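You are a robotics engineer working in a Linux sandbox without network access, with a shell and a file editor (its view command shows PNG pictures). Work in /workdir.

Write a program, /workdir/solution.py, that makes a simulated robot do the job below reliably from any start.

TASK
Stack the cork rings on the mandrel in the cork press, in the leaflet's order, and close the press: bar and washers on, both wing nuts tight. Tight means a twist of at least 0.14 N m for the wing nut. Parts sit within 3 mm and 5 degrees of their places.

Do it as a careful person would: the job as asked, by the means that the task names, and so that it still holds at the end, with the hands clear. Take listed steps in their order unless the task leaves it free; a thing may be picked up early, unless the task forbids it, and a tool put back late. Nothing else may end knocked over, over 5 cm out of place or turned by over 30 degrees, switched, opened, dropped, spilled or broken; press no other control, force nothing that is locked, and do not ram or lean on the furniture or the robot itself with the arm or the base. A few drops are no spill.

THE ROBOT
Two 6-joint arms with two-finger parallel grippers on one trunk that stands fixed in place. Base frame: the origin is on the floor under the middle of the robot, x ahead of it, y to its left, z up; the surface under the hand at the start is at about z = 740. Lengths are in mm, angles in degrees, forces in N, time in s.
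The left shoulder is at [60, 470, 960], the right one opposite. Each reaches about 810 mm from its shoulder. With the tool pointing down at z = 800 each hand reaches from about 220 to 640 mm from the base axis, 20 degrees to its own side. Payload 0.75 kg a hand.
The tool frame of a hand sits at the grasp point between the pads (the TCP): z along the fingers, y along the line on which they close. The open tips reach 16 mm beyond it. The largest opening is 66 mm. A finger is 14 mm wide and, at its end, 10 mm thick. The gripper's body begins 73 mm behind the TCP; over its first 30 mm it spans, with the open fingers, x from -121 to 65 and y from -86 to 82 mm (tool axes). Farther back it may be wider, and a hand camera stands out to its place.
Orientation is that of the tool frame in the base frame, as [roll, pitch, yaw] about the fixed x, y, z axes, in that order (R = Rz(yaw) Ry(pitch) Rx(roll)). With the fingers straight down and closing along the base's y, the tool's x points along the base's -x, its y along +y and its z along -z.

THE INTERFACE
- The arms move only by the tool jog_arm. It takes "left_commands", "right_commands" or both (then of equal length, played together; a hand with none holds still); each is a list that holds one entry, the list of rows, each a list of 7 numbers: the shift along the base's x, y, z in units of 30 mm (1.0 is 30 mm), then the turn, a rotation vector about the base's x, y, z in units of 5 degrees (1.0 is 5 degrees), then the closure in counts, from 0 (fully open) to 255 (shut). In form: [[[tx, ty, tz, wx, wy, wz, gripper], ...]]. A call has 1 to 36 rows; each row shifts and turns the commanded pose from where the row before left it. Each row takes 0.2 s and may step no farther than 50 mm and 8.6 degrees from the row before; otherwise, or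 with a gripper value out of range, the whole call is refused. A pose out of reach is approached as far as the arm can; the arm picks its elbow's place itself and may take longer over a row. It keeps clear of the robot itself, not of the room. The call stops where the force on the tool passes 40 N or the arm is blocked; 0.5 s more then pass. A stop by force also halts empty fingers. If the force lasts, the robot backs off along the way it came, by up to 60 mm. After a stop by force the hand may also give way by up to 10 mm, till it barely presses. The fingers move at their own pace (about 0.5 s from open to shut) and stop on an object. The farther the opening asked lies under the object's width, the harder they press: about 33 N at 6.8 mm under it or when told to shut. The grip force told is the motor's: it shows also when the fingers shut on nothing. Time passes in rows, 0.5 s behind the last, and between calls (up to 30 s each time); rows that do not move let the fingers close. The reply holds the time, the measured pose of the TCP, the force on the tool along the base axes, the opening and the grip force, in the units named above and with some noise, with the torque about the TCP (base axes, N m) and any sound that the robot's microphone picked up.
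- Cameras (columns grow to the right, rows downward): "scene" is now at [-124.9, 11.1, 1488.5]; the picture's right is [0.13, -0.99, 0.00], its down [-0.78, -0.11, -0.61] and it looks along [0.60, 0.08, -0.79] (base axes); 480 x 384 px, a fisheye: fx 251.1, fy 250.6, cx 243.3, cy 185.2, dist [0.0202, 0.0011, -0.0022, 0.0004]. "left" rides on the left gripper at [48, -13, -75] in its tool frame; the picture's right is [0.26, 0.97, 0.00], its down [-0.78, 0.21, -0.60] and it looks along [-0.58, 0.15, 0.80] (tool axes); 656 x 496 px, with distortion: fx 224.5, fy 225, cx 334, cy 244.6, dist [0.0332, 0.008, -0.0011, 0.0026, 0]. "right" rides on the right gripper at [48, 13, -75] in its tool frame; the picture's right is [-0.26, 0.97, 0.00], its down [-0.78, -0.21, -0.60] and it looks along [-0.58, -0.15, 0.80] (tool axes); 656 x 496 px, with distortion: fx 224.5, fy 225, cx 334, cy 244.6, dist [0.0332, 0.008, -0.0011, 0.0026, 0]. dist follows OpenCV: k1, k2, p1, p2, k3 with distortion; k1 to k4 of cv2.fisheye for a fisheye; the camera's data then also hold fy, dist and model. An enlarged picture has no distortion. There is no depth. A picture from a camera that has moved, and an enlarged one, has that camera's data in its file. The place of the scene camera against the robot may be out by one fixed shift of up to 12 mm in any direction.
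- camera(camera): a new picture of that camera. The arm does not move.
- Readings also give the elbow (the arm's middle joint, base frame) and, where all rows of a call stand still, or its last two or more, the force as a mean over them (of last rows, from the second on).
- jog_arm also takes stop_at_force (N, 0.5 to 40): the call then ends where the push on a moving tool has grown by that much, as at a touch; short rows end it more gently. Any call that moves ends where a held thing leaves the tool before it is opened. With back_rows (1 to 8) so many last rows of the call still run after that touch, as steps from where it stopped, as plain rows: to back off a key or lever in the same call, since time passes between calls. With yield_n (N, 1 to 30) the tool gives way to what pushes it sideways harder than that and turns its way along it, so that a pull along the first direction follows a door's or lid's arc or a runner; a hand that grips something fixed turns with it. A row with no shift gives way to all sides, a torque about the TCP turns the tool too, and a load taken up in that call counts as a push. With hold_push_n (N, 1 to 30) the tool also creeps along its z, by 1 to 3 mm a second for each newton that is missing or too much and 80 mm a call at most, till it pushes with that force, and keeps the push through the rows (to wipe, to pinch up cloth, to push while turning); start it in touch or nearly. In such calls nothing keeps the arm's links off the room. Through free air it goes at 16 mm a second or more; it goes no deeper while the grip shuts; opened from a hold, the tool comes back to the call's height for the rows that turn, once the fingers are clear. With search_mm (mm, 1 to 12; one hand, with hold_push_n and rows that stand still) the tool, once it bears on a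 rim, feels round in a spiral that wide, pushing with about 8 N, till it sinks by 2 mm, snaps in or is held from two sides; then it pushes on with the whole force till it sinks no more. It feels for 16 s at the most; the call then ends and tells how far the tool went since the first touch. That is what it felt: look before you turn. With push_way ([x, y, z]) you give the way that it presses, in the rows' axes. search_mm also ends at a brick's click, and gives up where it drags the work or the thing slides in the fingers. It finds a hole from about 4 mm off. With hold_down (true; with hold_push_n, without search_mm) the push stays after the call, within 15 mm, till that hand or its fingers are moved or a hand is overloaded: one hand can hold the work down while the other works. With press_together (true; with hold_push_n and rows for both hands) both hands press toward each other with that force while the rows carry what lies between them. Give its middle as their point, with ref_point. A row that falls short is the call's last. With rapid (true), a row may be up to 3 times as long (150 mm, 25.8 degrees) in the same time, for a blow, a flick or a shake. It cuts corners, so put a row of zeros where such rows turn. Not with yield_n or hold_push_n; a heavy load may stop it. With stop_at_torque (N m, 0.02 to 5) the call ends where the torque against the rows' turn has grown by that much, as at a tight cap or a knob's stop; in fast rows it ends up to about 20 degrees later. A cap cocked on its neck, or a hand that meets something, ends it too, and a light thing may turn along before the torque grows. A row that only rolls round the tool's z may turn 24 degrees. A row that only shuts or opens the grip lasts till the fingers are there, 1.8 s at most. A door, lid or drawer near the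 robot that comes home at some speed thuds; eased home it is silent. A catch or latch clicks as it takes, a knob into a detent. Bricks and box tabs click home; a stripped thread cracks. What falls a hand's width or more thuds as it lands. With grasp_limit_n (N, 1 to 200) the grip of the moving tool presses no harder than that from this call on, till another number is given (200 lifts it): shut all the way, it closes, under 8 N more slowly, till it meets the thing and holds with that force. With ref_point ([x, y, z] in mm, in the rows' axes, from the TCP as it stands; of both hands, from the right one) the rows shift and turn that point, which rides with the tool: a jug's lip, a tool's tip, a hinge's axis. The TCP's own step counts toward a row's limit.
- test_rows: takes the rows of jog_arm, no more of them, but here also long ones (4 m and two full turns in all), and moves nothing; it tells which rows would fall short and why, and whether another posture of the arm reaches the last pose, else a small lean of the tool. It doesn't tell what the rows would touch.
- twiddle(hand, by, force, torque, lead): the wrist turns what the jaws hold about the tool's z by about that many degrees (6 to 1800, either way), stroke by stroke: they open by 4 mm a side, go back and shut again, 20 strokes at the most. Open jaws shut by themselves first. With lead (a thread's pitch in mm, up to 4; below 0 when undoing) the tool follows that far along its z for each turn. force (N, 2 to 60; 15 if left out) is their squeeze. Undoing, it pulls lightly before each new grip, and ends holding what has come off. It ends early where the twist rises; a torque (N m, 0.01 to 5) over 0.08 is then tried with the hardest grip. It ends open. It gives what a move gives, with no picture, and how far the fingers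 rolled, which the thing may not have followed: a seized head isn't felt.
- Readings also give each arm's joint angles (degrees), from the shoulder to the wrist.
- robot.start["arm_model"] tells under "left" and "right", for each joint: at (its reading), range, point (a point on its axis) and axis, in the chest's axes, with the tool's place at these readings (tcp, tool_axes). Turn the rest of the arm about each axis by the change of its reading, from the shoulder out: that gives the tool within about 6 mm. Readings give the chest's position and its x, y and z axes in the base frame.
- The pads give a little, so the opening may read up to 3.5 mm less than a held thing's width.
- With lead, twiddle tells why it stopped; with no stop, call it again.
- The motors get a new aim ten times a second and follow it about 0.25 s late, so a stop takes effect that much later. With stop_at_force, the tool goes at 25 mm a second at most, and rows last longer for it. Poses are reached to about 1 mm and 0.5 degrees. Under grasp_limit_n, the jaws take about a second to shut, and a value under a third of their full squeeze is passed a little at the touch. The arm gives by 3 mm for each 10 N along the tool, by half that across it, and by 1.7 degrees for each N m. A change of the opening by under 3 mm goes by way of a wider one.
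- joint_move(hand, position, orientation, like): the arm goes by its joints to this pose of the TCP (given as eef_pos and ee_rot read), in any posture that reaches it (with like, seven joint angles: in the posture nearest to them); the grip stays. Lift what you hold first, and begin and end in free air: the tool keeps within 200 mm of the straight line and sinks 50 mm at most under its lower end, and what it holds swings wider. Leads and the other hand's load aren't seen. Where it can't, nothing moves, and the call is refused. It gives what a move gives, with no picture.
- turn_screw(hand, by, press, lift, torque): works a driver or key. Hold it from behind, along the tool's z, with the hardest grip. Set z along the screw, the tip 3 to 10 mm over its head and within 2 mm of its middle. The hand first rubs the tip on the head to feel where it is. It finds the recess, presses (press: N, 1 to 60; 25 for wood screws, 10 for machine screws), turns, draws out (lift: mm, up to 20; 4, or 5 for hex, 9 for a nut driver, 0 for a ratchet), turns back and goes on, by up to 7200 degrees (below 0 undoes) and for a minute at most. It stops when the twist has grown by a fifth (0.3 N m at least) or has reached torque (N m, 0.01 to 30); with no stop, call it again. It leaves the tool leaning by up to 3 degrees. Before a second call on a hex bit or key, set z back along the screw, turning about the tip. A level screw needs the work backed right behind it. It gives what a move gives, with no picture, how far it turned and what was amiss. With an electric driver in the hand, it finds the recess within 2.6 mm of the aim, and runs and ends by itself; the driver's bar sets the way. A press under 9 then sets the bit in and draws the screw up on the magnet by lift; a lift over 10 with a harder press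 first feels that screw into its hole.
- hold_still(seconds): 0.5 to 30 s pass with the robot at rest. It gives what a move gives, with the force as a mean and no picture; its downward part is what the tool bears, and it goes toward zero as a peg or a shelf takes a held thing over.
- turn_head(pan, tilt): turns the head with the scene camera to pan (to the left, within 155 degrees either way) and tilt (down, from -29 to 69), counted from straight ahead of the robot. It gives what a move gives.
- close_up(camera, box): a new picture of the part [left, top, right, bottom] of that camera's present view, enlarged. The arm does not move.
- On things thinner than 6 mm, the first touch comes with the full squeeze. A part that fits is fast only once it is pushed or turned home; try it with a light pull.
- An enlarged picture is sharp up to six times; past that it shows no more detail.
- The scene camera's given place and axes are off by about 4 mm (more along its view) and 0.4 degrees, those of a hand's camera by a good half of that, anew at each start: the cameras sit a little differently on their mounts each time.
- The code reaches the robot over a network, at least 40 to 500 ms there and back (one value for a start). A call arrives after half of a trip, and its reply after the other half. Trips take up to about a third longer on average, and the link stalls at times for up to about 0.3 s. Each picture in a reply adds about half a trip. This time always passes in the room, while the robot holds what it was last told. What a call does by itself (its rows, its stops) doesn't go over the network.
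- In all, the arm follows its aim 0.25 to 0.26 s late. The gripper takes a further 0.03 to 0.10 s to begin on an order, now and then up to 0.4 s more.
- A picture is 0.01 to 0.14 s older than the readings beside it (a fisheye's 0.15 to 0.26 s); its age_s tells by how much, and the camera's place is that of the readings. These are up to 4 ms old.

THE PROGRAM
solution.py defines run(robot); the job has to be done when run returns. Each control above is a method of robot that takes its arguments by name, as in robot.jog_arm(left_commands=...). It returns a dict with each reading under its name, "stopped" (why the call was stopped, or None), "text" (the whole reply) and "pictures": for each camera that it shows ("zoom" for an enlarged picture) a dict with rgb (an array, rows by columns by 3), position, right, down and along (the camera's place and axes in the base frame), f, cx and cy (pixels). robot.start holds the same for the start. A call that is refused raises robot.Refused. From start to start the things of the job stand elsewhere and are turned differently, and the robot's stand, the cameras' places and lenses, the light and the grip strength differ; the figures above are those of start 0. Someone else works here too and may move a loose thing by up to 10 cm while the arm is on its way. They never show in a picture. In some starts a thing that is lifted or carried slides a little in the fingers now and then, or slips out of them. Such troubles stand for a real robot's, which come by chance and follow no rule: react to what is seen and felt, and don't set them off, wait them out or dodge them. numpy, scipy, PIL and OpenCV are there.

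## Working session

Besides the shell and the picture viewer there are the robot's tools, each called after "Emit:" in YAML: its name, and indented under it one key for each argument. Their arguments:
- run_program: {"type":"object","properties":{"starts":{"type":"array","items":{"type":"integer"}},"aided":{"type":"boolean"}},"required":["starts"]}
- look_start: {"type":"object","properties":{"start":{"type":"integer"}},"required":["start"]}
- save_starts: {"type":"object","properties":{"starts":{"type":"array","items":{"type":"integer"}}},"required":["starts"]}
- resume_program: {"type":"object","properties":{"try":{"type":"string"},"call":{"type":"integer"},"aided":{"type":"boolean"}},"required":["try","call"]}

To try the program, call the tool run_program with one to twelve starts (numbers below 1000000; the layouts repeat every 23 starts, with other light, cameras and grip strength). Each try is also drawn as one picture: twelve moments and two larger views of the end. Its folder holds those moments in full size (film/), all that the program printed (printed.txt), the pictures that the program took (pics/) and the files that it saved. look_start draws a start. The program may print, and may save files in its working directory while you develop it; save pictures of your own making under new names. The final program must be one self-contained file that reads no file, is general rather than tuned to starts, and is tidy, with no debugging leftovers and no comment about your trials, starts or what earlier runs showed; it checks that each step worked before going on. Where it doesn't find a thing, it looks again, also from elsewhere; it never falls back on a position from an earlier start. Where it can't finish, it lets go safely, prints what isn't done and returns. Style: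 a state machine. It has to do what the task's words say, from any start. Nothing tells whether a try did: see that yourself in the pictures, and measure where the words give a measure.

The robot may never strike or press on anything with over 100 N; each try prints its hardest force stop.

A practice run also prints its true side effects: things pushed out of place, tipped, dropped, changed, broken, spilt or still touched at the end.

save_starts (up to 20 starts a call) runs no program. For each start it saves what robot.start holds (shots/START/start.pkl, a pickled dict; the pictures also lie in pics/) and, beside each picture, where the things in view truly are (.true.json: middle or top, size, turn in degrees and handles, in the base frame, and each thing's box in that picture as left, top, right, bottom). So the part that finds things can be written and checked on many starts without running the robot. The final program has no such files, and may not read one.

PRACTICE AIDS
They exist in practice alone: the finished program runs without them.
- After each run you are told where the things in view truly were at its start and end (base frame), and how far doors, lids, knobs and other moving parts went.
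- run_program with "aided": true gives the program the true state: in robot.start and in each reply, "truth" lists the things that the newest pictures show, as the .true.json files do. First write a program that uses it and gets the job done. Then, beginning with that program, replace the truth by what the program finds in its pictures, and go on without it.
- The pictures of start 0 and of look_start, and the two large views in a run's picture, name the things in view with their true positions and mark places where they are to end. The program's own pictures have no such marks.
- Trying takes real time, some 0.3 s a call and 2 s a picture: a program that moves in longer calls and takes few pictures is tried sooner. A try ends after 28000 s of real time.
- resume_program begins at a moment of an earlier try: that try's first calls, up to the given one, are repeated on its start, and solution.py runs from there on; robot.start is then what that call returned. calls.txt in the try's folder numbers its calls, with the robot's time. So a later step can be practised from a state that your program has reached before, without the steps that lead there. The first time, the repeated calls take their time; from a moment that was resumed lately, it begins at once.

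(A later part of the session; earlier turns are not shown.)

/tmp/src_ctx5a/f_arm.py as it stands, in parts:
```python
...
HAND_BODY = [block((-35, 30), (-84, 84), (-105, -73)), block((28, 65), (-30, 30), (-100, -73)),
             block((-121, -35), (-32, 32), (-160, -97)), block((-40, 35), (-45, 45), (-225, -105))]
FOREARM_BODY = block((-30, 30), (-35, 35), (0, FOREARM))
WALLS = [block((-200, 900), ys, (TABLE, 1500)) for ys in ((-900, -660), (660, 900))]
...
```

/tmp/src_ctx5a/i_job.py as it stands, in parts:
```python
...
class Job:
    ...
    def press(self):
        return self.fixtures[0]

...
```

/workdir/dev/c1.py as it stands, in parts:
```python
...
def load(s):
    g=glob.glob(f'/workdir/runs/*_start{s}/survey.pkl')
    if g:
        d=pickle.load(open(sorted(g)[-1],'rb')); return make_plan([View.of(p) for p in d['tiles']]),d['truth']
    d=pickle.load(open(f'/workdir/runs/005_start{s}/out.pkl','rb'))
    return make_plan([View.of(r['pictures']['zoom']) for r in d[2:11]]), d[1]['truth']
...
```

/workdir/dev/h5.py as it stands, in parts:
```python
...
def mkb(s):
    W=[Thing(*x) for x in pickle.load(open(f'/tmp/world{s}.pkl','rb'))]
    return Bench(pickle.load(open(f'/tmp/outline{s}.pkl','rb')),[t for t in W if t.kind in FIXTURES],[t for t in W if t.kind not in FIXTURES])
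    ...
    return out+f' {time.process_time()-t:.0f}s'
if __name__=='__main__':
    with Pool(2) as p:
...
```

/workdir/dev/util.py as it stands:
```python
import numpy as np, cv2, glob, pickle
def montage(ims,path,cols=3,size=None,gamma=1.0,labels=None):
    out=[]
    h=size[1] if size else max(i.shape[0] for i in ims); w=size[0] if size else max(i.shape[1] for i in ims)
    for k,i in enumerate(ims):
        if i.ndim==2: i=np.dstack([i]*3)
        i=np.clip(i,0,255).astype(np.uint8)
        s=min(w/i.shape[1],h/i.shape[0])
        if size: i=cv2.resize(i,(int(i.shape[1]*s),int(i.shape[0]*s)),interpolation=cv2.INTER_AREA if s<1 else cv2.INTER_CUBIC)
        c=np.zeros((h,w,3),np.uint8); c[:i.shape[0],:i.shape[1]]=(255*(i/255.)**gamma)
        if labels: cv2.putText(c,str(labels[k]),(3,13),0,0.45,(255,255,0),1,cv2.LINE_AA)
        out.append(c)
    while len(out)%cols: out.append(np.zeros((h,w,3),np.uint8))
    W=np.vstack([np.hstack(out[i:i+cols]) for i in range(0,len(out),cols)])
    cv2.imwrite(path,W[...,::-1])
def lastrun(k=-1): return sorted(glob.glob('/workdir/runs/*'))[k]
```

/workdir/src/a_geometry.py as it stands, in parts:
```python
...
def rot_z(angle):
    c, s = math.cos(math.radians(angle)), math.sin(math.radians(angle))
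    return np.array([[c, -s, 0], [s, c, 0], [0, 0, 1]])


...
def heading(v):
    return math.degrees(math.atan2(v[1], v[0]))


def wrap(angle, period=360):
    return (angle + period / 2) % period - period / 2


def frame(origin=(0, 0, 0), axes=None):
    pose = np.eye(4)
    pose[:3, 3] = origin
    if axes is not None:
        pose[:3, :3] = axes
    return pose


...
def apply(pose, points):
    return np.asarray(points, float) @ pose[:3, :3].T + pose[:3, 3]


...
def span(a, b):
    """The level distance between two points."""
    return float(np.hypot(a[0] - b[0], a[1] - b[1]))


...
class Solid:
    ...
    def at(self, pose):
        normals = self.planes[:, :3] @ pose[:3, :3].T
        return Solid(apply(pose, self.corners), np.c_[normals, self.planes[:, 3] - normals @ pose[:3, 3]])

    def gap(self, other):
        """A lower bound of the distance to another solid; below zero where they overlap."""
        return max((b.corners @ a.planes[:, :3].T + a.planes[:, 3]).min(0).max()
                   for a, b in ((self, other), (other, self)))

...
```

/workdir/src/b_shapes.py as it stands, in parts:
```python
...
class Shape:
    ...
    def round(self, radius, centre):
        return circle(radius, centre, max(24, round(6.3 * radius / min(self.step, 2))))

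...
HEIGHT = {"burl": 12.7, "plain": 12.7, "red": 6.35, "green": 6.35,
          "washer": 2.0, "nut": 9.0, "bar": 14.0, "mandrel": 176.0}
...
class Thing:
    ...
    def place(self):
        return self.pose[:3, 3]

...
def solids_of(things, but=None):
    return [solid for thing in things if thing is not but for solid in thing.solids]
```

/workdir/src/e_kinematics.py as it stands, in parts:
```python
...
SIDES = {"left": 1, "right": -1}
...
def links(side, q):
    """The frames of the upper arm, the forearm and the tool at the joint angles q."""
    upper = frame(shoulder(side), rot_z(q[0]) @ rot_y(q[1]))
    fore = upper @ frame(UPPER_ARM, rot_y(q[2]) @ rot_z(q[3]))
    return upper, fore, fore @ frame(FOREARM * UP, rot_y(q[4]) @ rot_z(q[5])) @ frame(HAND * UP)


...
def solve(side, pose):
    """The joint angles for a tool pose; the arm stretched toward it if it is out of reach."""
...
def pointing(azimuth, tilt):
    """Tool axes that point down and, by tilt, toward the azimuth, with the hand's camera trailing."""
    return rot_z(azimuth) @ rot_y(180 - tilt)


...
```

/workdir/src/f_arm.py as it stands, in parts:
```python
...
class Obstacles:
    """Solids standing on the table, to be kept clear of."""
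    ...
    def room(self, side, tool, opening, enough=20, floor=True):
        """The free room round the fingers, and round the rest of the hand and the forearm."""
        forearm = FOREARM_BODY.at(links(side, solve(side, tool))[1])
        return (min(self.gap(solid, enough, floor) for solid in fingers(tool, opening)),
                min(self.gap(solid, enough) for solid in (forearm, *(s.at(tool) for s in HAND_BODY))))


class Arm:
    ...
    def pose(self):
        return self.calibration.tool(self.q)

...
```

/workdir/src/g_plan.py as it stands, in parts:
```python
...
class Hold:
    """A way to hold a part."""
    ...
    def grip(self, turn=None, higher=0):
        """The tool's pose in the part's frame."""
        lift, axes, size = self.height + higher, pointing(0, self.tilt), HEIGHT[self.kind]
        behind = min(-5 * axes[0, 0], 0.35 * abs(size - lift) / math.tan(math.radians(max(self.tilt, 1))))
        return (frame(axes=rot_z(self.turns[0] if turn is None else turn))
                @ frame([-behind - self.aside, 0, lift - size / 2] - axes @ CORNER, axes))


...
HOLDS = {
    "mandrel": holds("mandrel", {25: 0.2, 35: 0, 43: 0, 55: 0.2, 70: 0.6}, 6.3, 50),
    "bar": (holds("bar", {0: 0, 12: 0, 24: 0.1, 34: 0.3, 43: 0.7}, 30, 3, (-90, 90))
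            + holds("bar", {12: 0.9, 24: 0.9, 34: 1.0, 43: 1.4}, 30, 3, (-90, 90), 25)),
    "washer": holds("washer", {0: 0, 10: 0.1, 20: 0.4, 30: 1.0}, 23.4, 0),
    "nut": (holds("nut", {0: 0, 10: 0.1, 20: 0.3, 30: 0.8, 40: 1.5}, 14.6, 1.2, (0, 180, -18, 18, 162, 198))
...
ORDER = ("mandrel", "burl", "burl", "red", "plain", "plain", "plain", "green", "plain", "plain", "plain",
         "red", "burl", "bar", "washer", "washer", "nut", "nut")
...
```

View /workdir/pics/a.jpg

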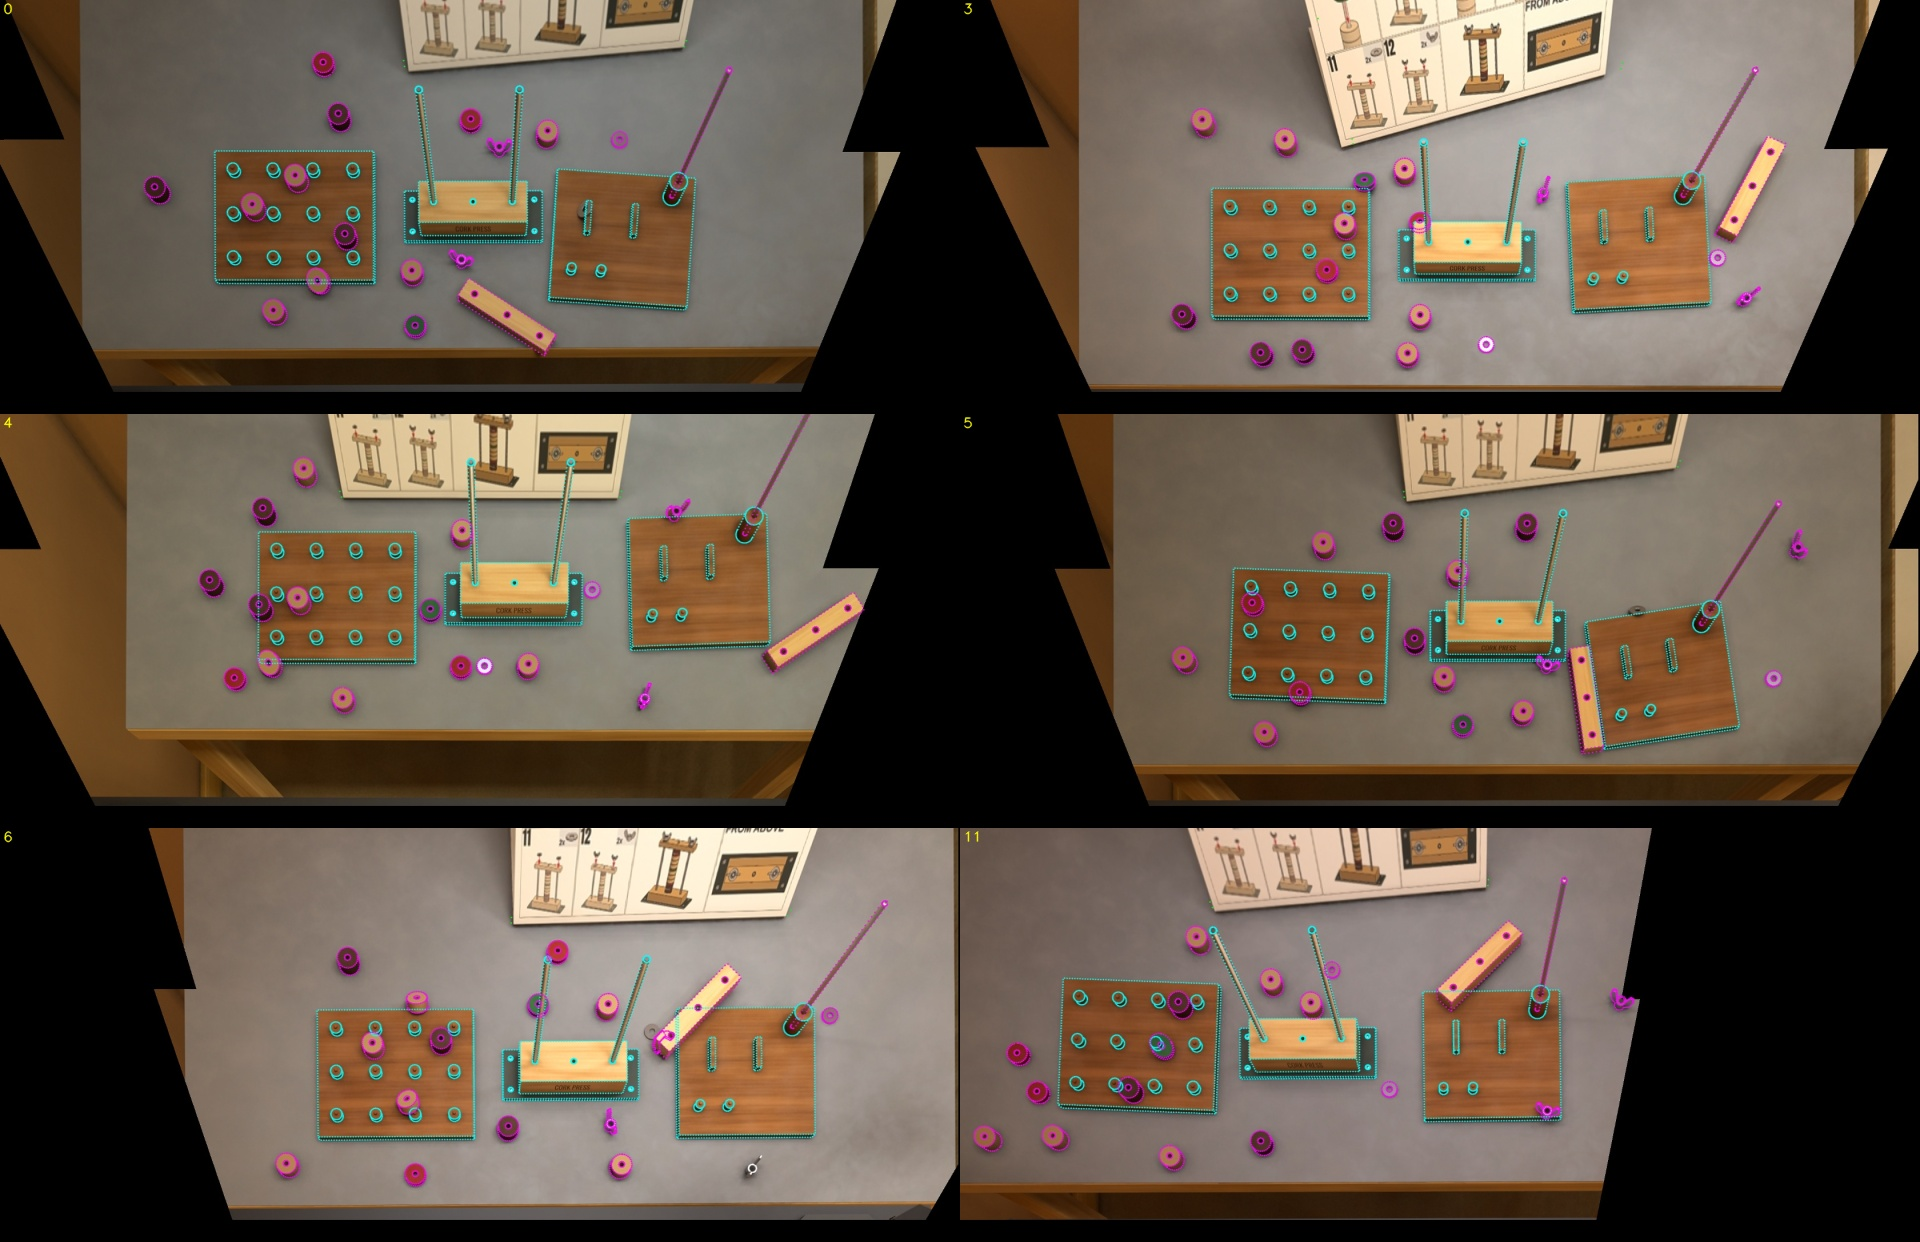

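```bash
cd /workdir/dev; python3 - <<'EOF'
import pickle,glob
d=pickle.load(open('/workdir/runs/005_start0/out.pkl','rb'))[0]
m=d['arm_model']['left']
print(str(m)[:1500])
EOF
cat > h7.py <<'EOF'
from h5 import *
import lib
lib.WALLS[:]=[]
HARD={0:[(619,24),(574,-19)],3:[(466,42)],4:[(623,44),(541,-156),(654,-282)],5:[(374,-214),(569,-16),(428,-155)],9:[(582,13)],11:[(596,-46),(338,712)],12:[(583,41)],16:[(505,-17)],19:[(617,-33),(551,-69)],20:[(576,-70)],21:[(584,-59)],22:[(682,-301),(610,-76)]}
LO,HI=np.array([-100,-95,20,-170,8,-170]),np.array([100,70.5,170,170,120,170])
def one(s):
    b=mkb(s); out=[]
    for xy in HARD[s]:
        p=min(b.loose,key=lambda t:span(t.place,xy))
        keep=[t for t in b.loose if t is p or ORDER.index(t.kind)>ORDER.index(p.kind)]
        obs=Obstacles(solids_of(b.fixtures+keep,p)); R=[]
        h0=HOLDS[p.kind][0]
        for side in SIDES:
          for t in range(-30,56,5):
            h=Hold(p.kind,t,0,h0.width,h0.height)
            for turn in (range(0,360,5) if p.kind not in('bar','nut') else (-90,90) if p.kind=='bar' else [a+b for a in (0,180) for b in range(-25,26,5)]):
                tool=p.pose@h.grip(turn); q=solve(side,tool)
                if (q<LO).any() or (q>HI).any(): continue
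                f,bd=obs.room(side,tool,h.width+8,30,floor=False)
                R.append((min(2*f,bd),side[0],t,round(heading(tool[:3,2])),round(f,1),round(bd,1),q.round()))
        R.sort(key=lambda r:-r[0])
        out.append(f'{s} press {b.press.place[:2].round()} {p.kind} {p.place.round()} n_ok {sum(r[0]>4 for r in R)}/{len(R)} '+' | '.join(str(r[1:]) for r in R[:1]+[r for r in R if r[2]>=0 and r[6][1]<68 and r[6][2]>26][:1]).replace('np.float64','').replace('array',''))
    return out
if __name__=='__main__':
    with Pool(2) as p:
        for t in p.imap(one,HARD):
            for l in t: print(l,flush=True)
EOF
export OMP_NUM_THREADS=1 OPENBLAS_NUM_THREADS=1; time timeout 560 python3 h7.py 2>&1 | cut -c1-330
```

```text
{'at': [49.55, 3.63, 0.01, 76.04, -0.03, 100.93, 49.43], 'range': [[-175.0, 175.0], [-104.0, 70.0], [0.0, 0.0], [2.0, 178.0], [-175.0, 175.0], [-105.0, 126.0], [-175.0, 175.0]], 'point': [[60.0, 470.0, -48.0], [60.0, 470.0, 0.0], [60.0, 470.0, 0.0], [110.9, 410.3, 295.6], [238.5, 260.6, 331.5], [302.4, 185.7, 349.4], [301.7, 186.6, 244.7]], 'axis': [[0.0, 0.0, -1.0], [0.761, 0.6488, 0.0], [0.0, 0.0, 0.0], [0.761, 0.6488, 0.0], [-0.6383, 0.7486, -0.1793], [0.7609, 0.6489, 0.0006], [0.0064, -0.0084, 0.9999]], 'slides': [False, False, False, False, False, False, False], 'tcp': [301.2, 187.4, 149.7], 'tool_axes': [[-1.0, 0.0012, 0.0056], [0.0012, 1.0, 0.0084], [-0.0056, 0.0084, -1.0]]}
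0 press [473.  20.] red [619.  24. 743.] n_ok 11/36 ('l', 45, -56, (21.0), (18.1), ([-34.,  68.,  46., -33.,  28.,  44.])) | ('l', 45, -51, (19.3), (13.7), ([-36.,  67.,  48., -26.,  24.,  34.]))
0 press [473.  20.] nut [574. -19. 744.] n_ok 5/28 ('r', 50, 79, (9.9), (7.2), ([ 31.,  66.,  51.,  58.,  41., -83.])) | ('r', 50, 79, (9.9), (7.2), ([ 31.,  66.,  51.,  58.,  41., -83.]))
3 press [418. -30.] red [466.  42. 746.] n_ok 0/562 ('l', 5, -147, (-3.5), (-0.1), ([-43.,  70.,  29.,  -8.,  83., -28.])) | ('l', 45, -114, (-4.6), (-5.7), ([-30.,  63.,  59., -59.,  66., 100.]))
4 press [527. -35.] plain [623.  44. 747.] n_ok 3/57 ('l', 45, -68, (9.1), (6.9), ([-30.,  70.,  41., -44.,  40.,  69.])) | ('l', 45, -63, (4.3), (6.7), ([-31.,  67.,  47., -44.,  34.,  65.]))
4 press [527. -35.] washer [ 541. -156.  741.] n_ok 32/795 ('r', 40, 89, (9.2), (16.7), ([  21.,   53.,   75.,   52.,   49., -104.])) | ('r', 40, 89, (9.2), (16.7), ([  21.,   53.,   75.,   52.,   49., -104.]))
4 press [527. -35.] nut [ 654. -282.  745.] n_ok 0/37 ('r', 30, 87, (-7.0), (8.6), ([  7.,  70.,  35.,  35.,  72., -91.])) | ('r', 20, -39, (-7.1), (22.6), ([ 23.,  67.,  37., -17.,  68.,  76.]))
5 press [477. -79.] bar [ 374. -214.  748.] n_ok 0/36 ('r', 5, -3, (-4.1), (23.4), ([ 41.,  30., 110.,  -5.,  37.,  37.])) | ('r', 5, -3, (-4.1), (23.4), ([ 41.,  30., 110.,  -5.,  37.,  37.]))
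5 press [477. -79.] plain [569. -16. 746.] n_ok 2/182 ('l', 50, -79, (6.8), (6.1), ([-34.,  70.,  43., -56.,  41.,  82.])) | ('l', 55, -74, (0.2), (-3.2), ([-34.,  67.,  52., -72.,  34.,  95.]))
5 press [477. -79.] nut [ 428. -155.  744.] n_ok 0/339 ('r', 45, 74, (-1.4), (7.5), ([  28.,   37.,  115.,  101.,   32., -138.])) | ('r', 45, 74, (-1.4), (7.5), ([  28.,   37.,  115.,  101.,   32., -138.]))
9 press [482.  26.] plain [582.  13. 746.] n_ok 0/135 ('l', 55, -79, (2.5), (-3.8), ([-30.,  69.,  49., -69.,  42.,  97.])) | ('l', 40, -64, (-2.6), (-0.6), ([-36.,  64.,  51., -35.,  33.,  54.]))
11 press [473. 219.] bar [596. -46. 754.] n_ok 0/1 ('l', 55, -45, 30, (2.9), ([-43.,  69.,  45.,  -7.,  13.,   6.]))
11 press [473. 219.] plain [338. 712. 747.] n_ok 907/1126 ('l', -20, -135, 30, 30, ([42., 38., 98., -1., 62., -3.])) | ('l', 0, 46, 30, 30, ([ 41.,  27., 117.,   0.,  34.,  40.]))
12 press [477.  25.] plain [583.  41. 746.] n_ok 8/154 ('l', 50, -84, (14.8), (11.4), ([-28.,  68.,  47., -58.,  49.,  92.])) | ('l', 50, -79, (8.4), (7.1), ([-29.,  65.,  53., -61.,  42.,  93.]))
16 press [431. -35.] washer [505. -17. 741.] n_ok 2/509 ('l', 50, -99, (5.0), (7.6), ([-35.,  69.,  45., -56.,  55.,  95.])) | ('r', 15, 12, (13.5), (1.4), ([ 48.,  66.,  38., -11.,  62.,  42.]))
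19 press [480. -80.] plain [617. -33. 747.] n_ok 3/54 ('r', 45, 68, (28.7), (11.4), ([ 31.,  70.,  41.,  43.,  39., -67.])) | ('r', 50, 64, (22.6), (1.9), ([ 31.,  66.,  51.,  57.,  30., -78.]))
19 press [480. -80.] washer [551. -69. 741.] n_ok 0/314 ('r', 15, 10, (10.4), (-0.2), ([42., 67., 37., -9., 63., 35.])) | ('r', 15, 10, (10.4), (-0.2), ([42., 67., 37., -9., 63., 35.]))
20 press [472. -81.] burl [576. -70. 746.] n_ok 29/223 ('r', 40, 94, (21.4), (19.4), ([ 27.,  70.,  37.,  42.,  62., -85.])) | ('r', 45, 89, (20.3), (13.7), ([ 26.,  66.,  48.,  51.,  54., -91.]))
21 press [476. -79.] plain [584. -59. 746.] n_ok 21/180 ('r', 40, 88, (23.3), (14.3), ([ 28.,  70.,  38.,  41.,  57., -81.])) | ('r', 30, 72, (7.7), (13.8), ([ 32.,  65.,  44.,  25.,  50., -56.]))
22 press [529. -31.] bar [ 682. -301.  747.] n_ok 0/9 ('r', 25, 67, (-5.1), (24.6), ([  8.,  69.,  34.,  23.,  65., -68.])) | ('r', 30, 68, (-5.1), (16.6), ([  7.,  67.,  40.,  30.,  61., -74.]))
22 press [529. -31.] burl [610. -76. 746.] n_ok 0/134 ('r', 55, 80, (-2.4), (3.4), ([  23.,   68.,   50.,   67.,   48., -100.])) | ('r', 45, 74, (-4.0), (-2.0), ([ 26.,  65.,  51.,  51.,  43., -81.]))
real	0m9.143s
user	0m16.361s
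sys	0m0.205s
```

```bash
cd /workdir/dev; cat > h8.py <<'EOF'
from h5 import *
import lib
lib.WALLS[:]=[]
from h7 import HARD
HARD={**HARD,6:[(507,-255)]}
LO,HI=np.array([-100,-95,26,-160,15,-165]),np.array([100,67,170,160,118,165])
def parts(obs,side,tool):
    fa=FOREARM_BODY.at(links(side,solve(side,tool))[1])
    return [round(obs.gap(x,30)) for x in (*(s.at(tool) for s in HAND_BODY),fa)]
def one(s):
    b=mkb(s); out=[]
    for xy in HARD[s]:
        p=min(b.loose,key=lambda t:span(t.place,xy))
        keep=[t for t in b.loose if t is p or ORDER.index(t.kind)>ORDER.index(p.kind)]
        obs=Obstacles(solids_of(b.fixtures+keep,p)); R=[]
        for y in ((-58,0,58) if p.kind=='bar' else (0,)):
         pt=apply(p.pose,[0,y,HEIGHT[p.kind]/2-2])
         for side in SIDES:
          for t in range(10,60,5):
            for az in range(0,360,10):
              for roll in range(-180,180,15):
                axes=pointing(az,t)@rot_z(roll)
                c=min(([8.5,0,16],[-1.5,0,16]),key=lambda c:(axes@c)[2])
                tool=frame(pt-axes@c,axes); q=solve(side,tool)
                if (q<LO).any() or (q>HI).any(): continue
                f,bd=obs.room(side,tool,0,30,floor=False)
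                R.append((min(2*f,bd)-.01*abs(roll),side[0],t,wrap(az),roll,round(f),round(bd),q.round(),parts(obs,side,tool) if bd>0 else 0))
        R.sort(key=lambda r:-r[0])
        out.append(f'{s} {p.kind} {p.place.round()} n_ok {sum(r[0]>6 for r in R)}/{len(R)} '+' | '.join(str(r[1:]) for r in R[:1]+[r for r in R if abs(r[4])<=45][:1]).replace('np.float64','').replace('array',''))
    return out
if __name__=='__main__':
    with Pool(2) as p:
        for t in p.imap(one,HARD):
            for l in t: print(l,flush=True)
EOF
export OMP_NUM_THREADS=1 OPENBLAS_NUM_THREADS=1; time timeout 560 python3 h8.py 2>&1 | cut -c1-330
```

```text
0 red [619.  24. 743.] n_ok 7/179 ('l', 45, -50.0, 0, 30, 14, ([-36.,  66.,  48., -26.,  24.,  34.]), [22, 14, 30, 28, 29]) | ('l', 45, -50.0, 0, 30, 14, ([-36.,  66.,  48., -26.,  24.,  34.]), [22, 14, 30, 28, 29])
0 nut [574. -19. 744.] n_ok 30/1031 ('r', 30, 60.0, 90, 30, 17, ([37., 67., 40., 16., 46., 59.]), [19, 17, 30, 30, 30]) | ('r', 35, 60.0, 45, 30, 13, ([37., 64., 47., 22., 38.,  8.]), [16, 13, 30, 23, 30])
3 red [466.  42. 746.] n_ok 154/4765 ('l', 35, -120.0, -30, 13, 22, ([-35.,  63.,  49., -38.,  69.,  69.]), [22, 24, 30, 30, 30]) | ('l', 35, -120.0, -30, 13, 22, ([-35.,  63.,  49., -38.,  69.,  69.]), [22, 24, 30, 30, 30])
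4 plain [623.  44. 747.] n_ok 29/375 ('l', 40, -50.0, -60, 30, 17, ([-33.,  66.,  46., -21.,  31., -29.]), [17, 22, 30, 30, 30]) | ('l', 45, -60.0, 15, 30, 14, ([-32.,  66.,  48., -40.,  31.,  72.]), [14, 15, 28, 30, 30])
4 washer [ 541. -156.  741.] n_ok 261/3724 ('r', 30, 80.0, 75, 14, 22, ([24., 51., 75., 37., 43., -6.]), [22, 30, 30, 30, 30]) | ('r', 40, 110.0, 0, 8, 17, ([  20.,   62.,   55.,   43.,   70., -108.]), [30, 17, 30, 30, 30])
4 nut [ 654. -282.  745.] n_ok 170/2353 ('r', 15, 0.0, 0, 30, 30, ([19., 62., 46., -6., 58., 21.]), [30, 30, 30, 30, 30]) | ('r', 15, 0.0, 0, 30, 30, ([19., 62., 46., -6., 58., 21.]), [30, 30, 30, 30, 30])
5 bar [ 374. -214.  748.] n_ok 12669/21344 ('r', 10, 0.0, 0, 30, 30, ([ 47.,  22., 124., -16.,  28.,  61.]), [30, 30, 30, 30, 30]) | ('r', 10, 0.0, 0, 30, 30, ([ 47.,  22., 124., -16.,  28.,  61.]), [30, 30, 30, 30, 30])
5 plain [569. -16. 746.] n_ok 25/1181 ('l', 40, -60.0, -60, 30, 17, ([-39.,  66.,  45., -25.,  33., -23.]), [17, 21, 30, 30, 30]) | ('l', 50, -70.0, 15, 30, 15, ([-37.,  65.,  52., -56.,  30.,  90.]), [20, 15, 19, 30, 30])
5 nut [ 428. -155.  744.] n_ok 890/6241 ('r', 35, 10.0, -90, 18, 29, ([ 51.,  35., 111., -75.,  23.,  19.]), [29, 30, 30, 30, 30]) | ('r', 35, 20.0, -45, 15, 29, ([ 48.,  33., 114., -85.,  16.,  63.]), [29, 30, 30, 30, 30])
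9 plain [582.  13. 746.] n_ok 3/852 ('l', 45, -70.0, -75, 30, 10, ([-33.,  66.,  49., -46.,  36.,  -7.]), [12, 10, 30, 24, 30]) | ('l', 40, -60.0, 0, 14, 3, ([-37.,  63.,  50., -28.,  32.,  43.]), [11, 12, 30, 3, 7])
11 bar [596. -46. 754.] n_ok 1629/3177 ('r', 30, 20.0, 0, 30, 30, ([ 41.,  66.,  38., -14.,  48.,  28.]), [30, 30, 30, 30, 30]) | ('r', 30, 20.0, 0, 30, 30, ([ 41.,  66.,  38., -14.,  48.,  28.]), [30, 30, 30, 30, 30])
11 plain [338. 712. 747.] n_ok 5948/7400 ('l', 10, 0.0, 0, 30, 30, ([ 44.,  24., 121., -15.,  29.,  57.]), [30, 30, 30, 30, 30]) | ('l', 10, 0.0, 0, 30, 30, ([ 44.,  24., 121., -15.,  29.,  57.]), [30, 30, 30, 30, 30])
12 plain [583.  41. 746.] n_ok 56/927 ('l', 35, -70.0, -90, 30, 25, ([-32.,  65.,  45., -30.,  45., -36.]), [28, 25, 30, 30, 30]) | ('l', 35, -70.0, -30, 30, 17, ([-33.,  65.,  44., -29.,  45.,  23.]), [18, 17, 30, 27, 30])
16 washer [505. -17. 741.] n_ok 62/3133 ('r', 35, 100.0, 90, 30, 20, ([35., 67., 44., 37., 59.,  8.]), [20, 26, 30, 30, 30]) | ('r', 35, 100.0, 45, 14, 14, ([ 36.,  66.,  44.,  37.,  59., -36.]), [14, 14, 30, 30, 30])
19 plain [617. -33. 747.] n_ok 2/326 ('r', 50, 60.0, 15, 30, 8, ([ 32.,  65.,  52.,  54.,  27., -55.]), [8, 9, 30, 8, 9]) | ('r', 50, 60.0, 15, 30, 8, ([ 32.,  65.,  52.,  54.,  27., -55.]), [8, 9, 30, 8, 9])
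19 washer [551. -69. 741.] n_ok 11/1868 ('r', 30, 90.0, 90, 20, 10, ([30., 65., 45., 31., 58., 16.]), [19, 10, 30, 30, 21]) | ('r', 15, 40.0, 30, 17, 7, ([39., 65., 41.,  0., 59., 29.]), [7, 8, 30, 7, 7])
20 burl [576. -70. 746.] n_ok 146/1488 ('r', 30, 80.0, 75, 30, 30, ([30., 66., 41., 28., 56., 13.]), [30, 30, 30, 30, 30]) | ('r', 30, 80.0, 30, 27, 26, ([ 31.,  66.,  42.,  27.,  55., -31.]), [27, 26, 30, 30, 30])
21 plain [584. -59. 746.] n_ok 78/1132 ('r', 40, 80.0, 90, 30, 24, ([28., 66., 46., 42., 49., 15.]), [24, 30, 30, 30, 30]) | ('r', 30, 70.0, 45, 30, 20, ([32., 66., 41., 23., 51., -4.]), [20, 27, 30, 28, 20])
22 bar [ 682. -301.  747.] n_ok 3737/5339 ('r', 10, 0.0, 0, 30, 30, ([11., 63., 43., -2., 65., 12.]), [30, 30, 30, 30, 30]) | ('r', 10, 0.0, 0, 30, 30, ([11., 63., 43., -2., 65., 12.]), [30, 30, 30, 30, 30])
22 burl [610. -76. 746.] n_ok 5/910 ('r', 40, 70.0, 90, 26, 11, ([27., 65., 48., 40., 43., 23.]), [17, 11, 30, 30, 30]) | ('r', 50, 70.0, -15, 13, 5, ([  26.,   62.,   59.,   63.,   36., -104.]), [5, 19, 5, 30, 30])
6 nut [ 491. -266.  746.] n_ok 995/6340 ('r', 10, 80.0, 0, 15, 30, ([ 22.,  39.,  93.,  12.,  44., -66.]), [30, 30, 30, 30, 30]) | ('r', 10, 80.0, 0, 15, 30, ([ 22.,  39.,  93.,  12.,  44., -66.]), [30, 30, 30, 30, 30])
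real	2m44.914s
user	5m13.331s
sys	0m0.497s
```

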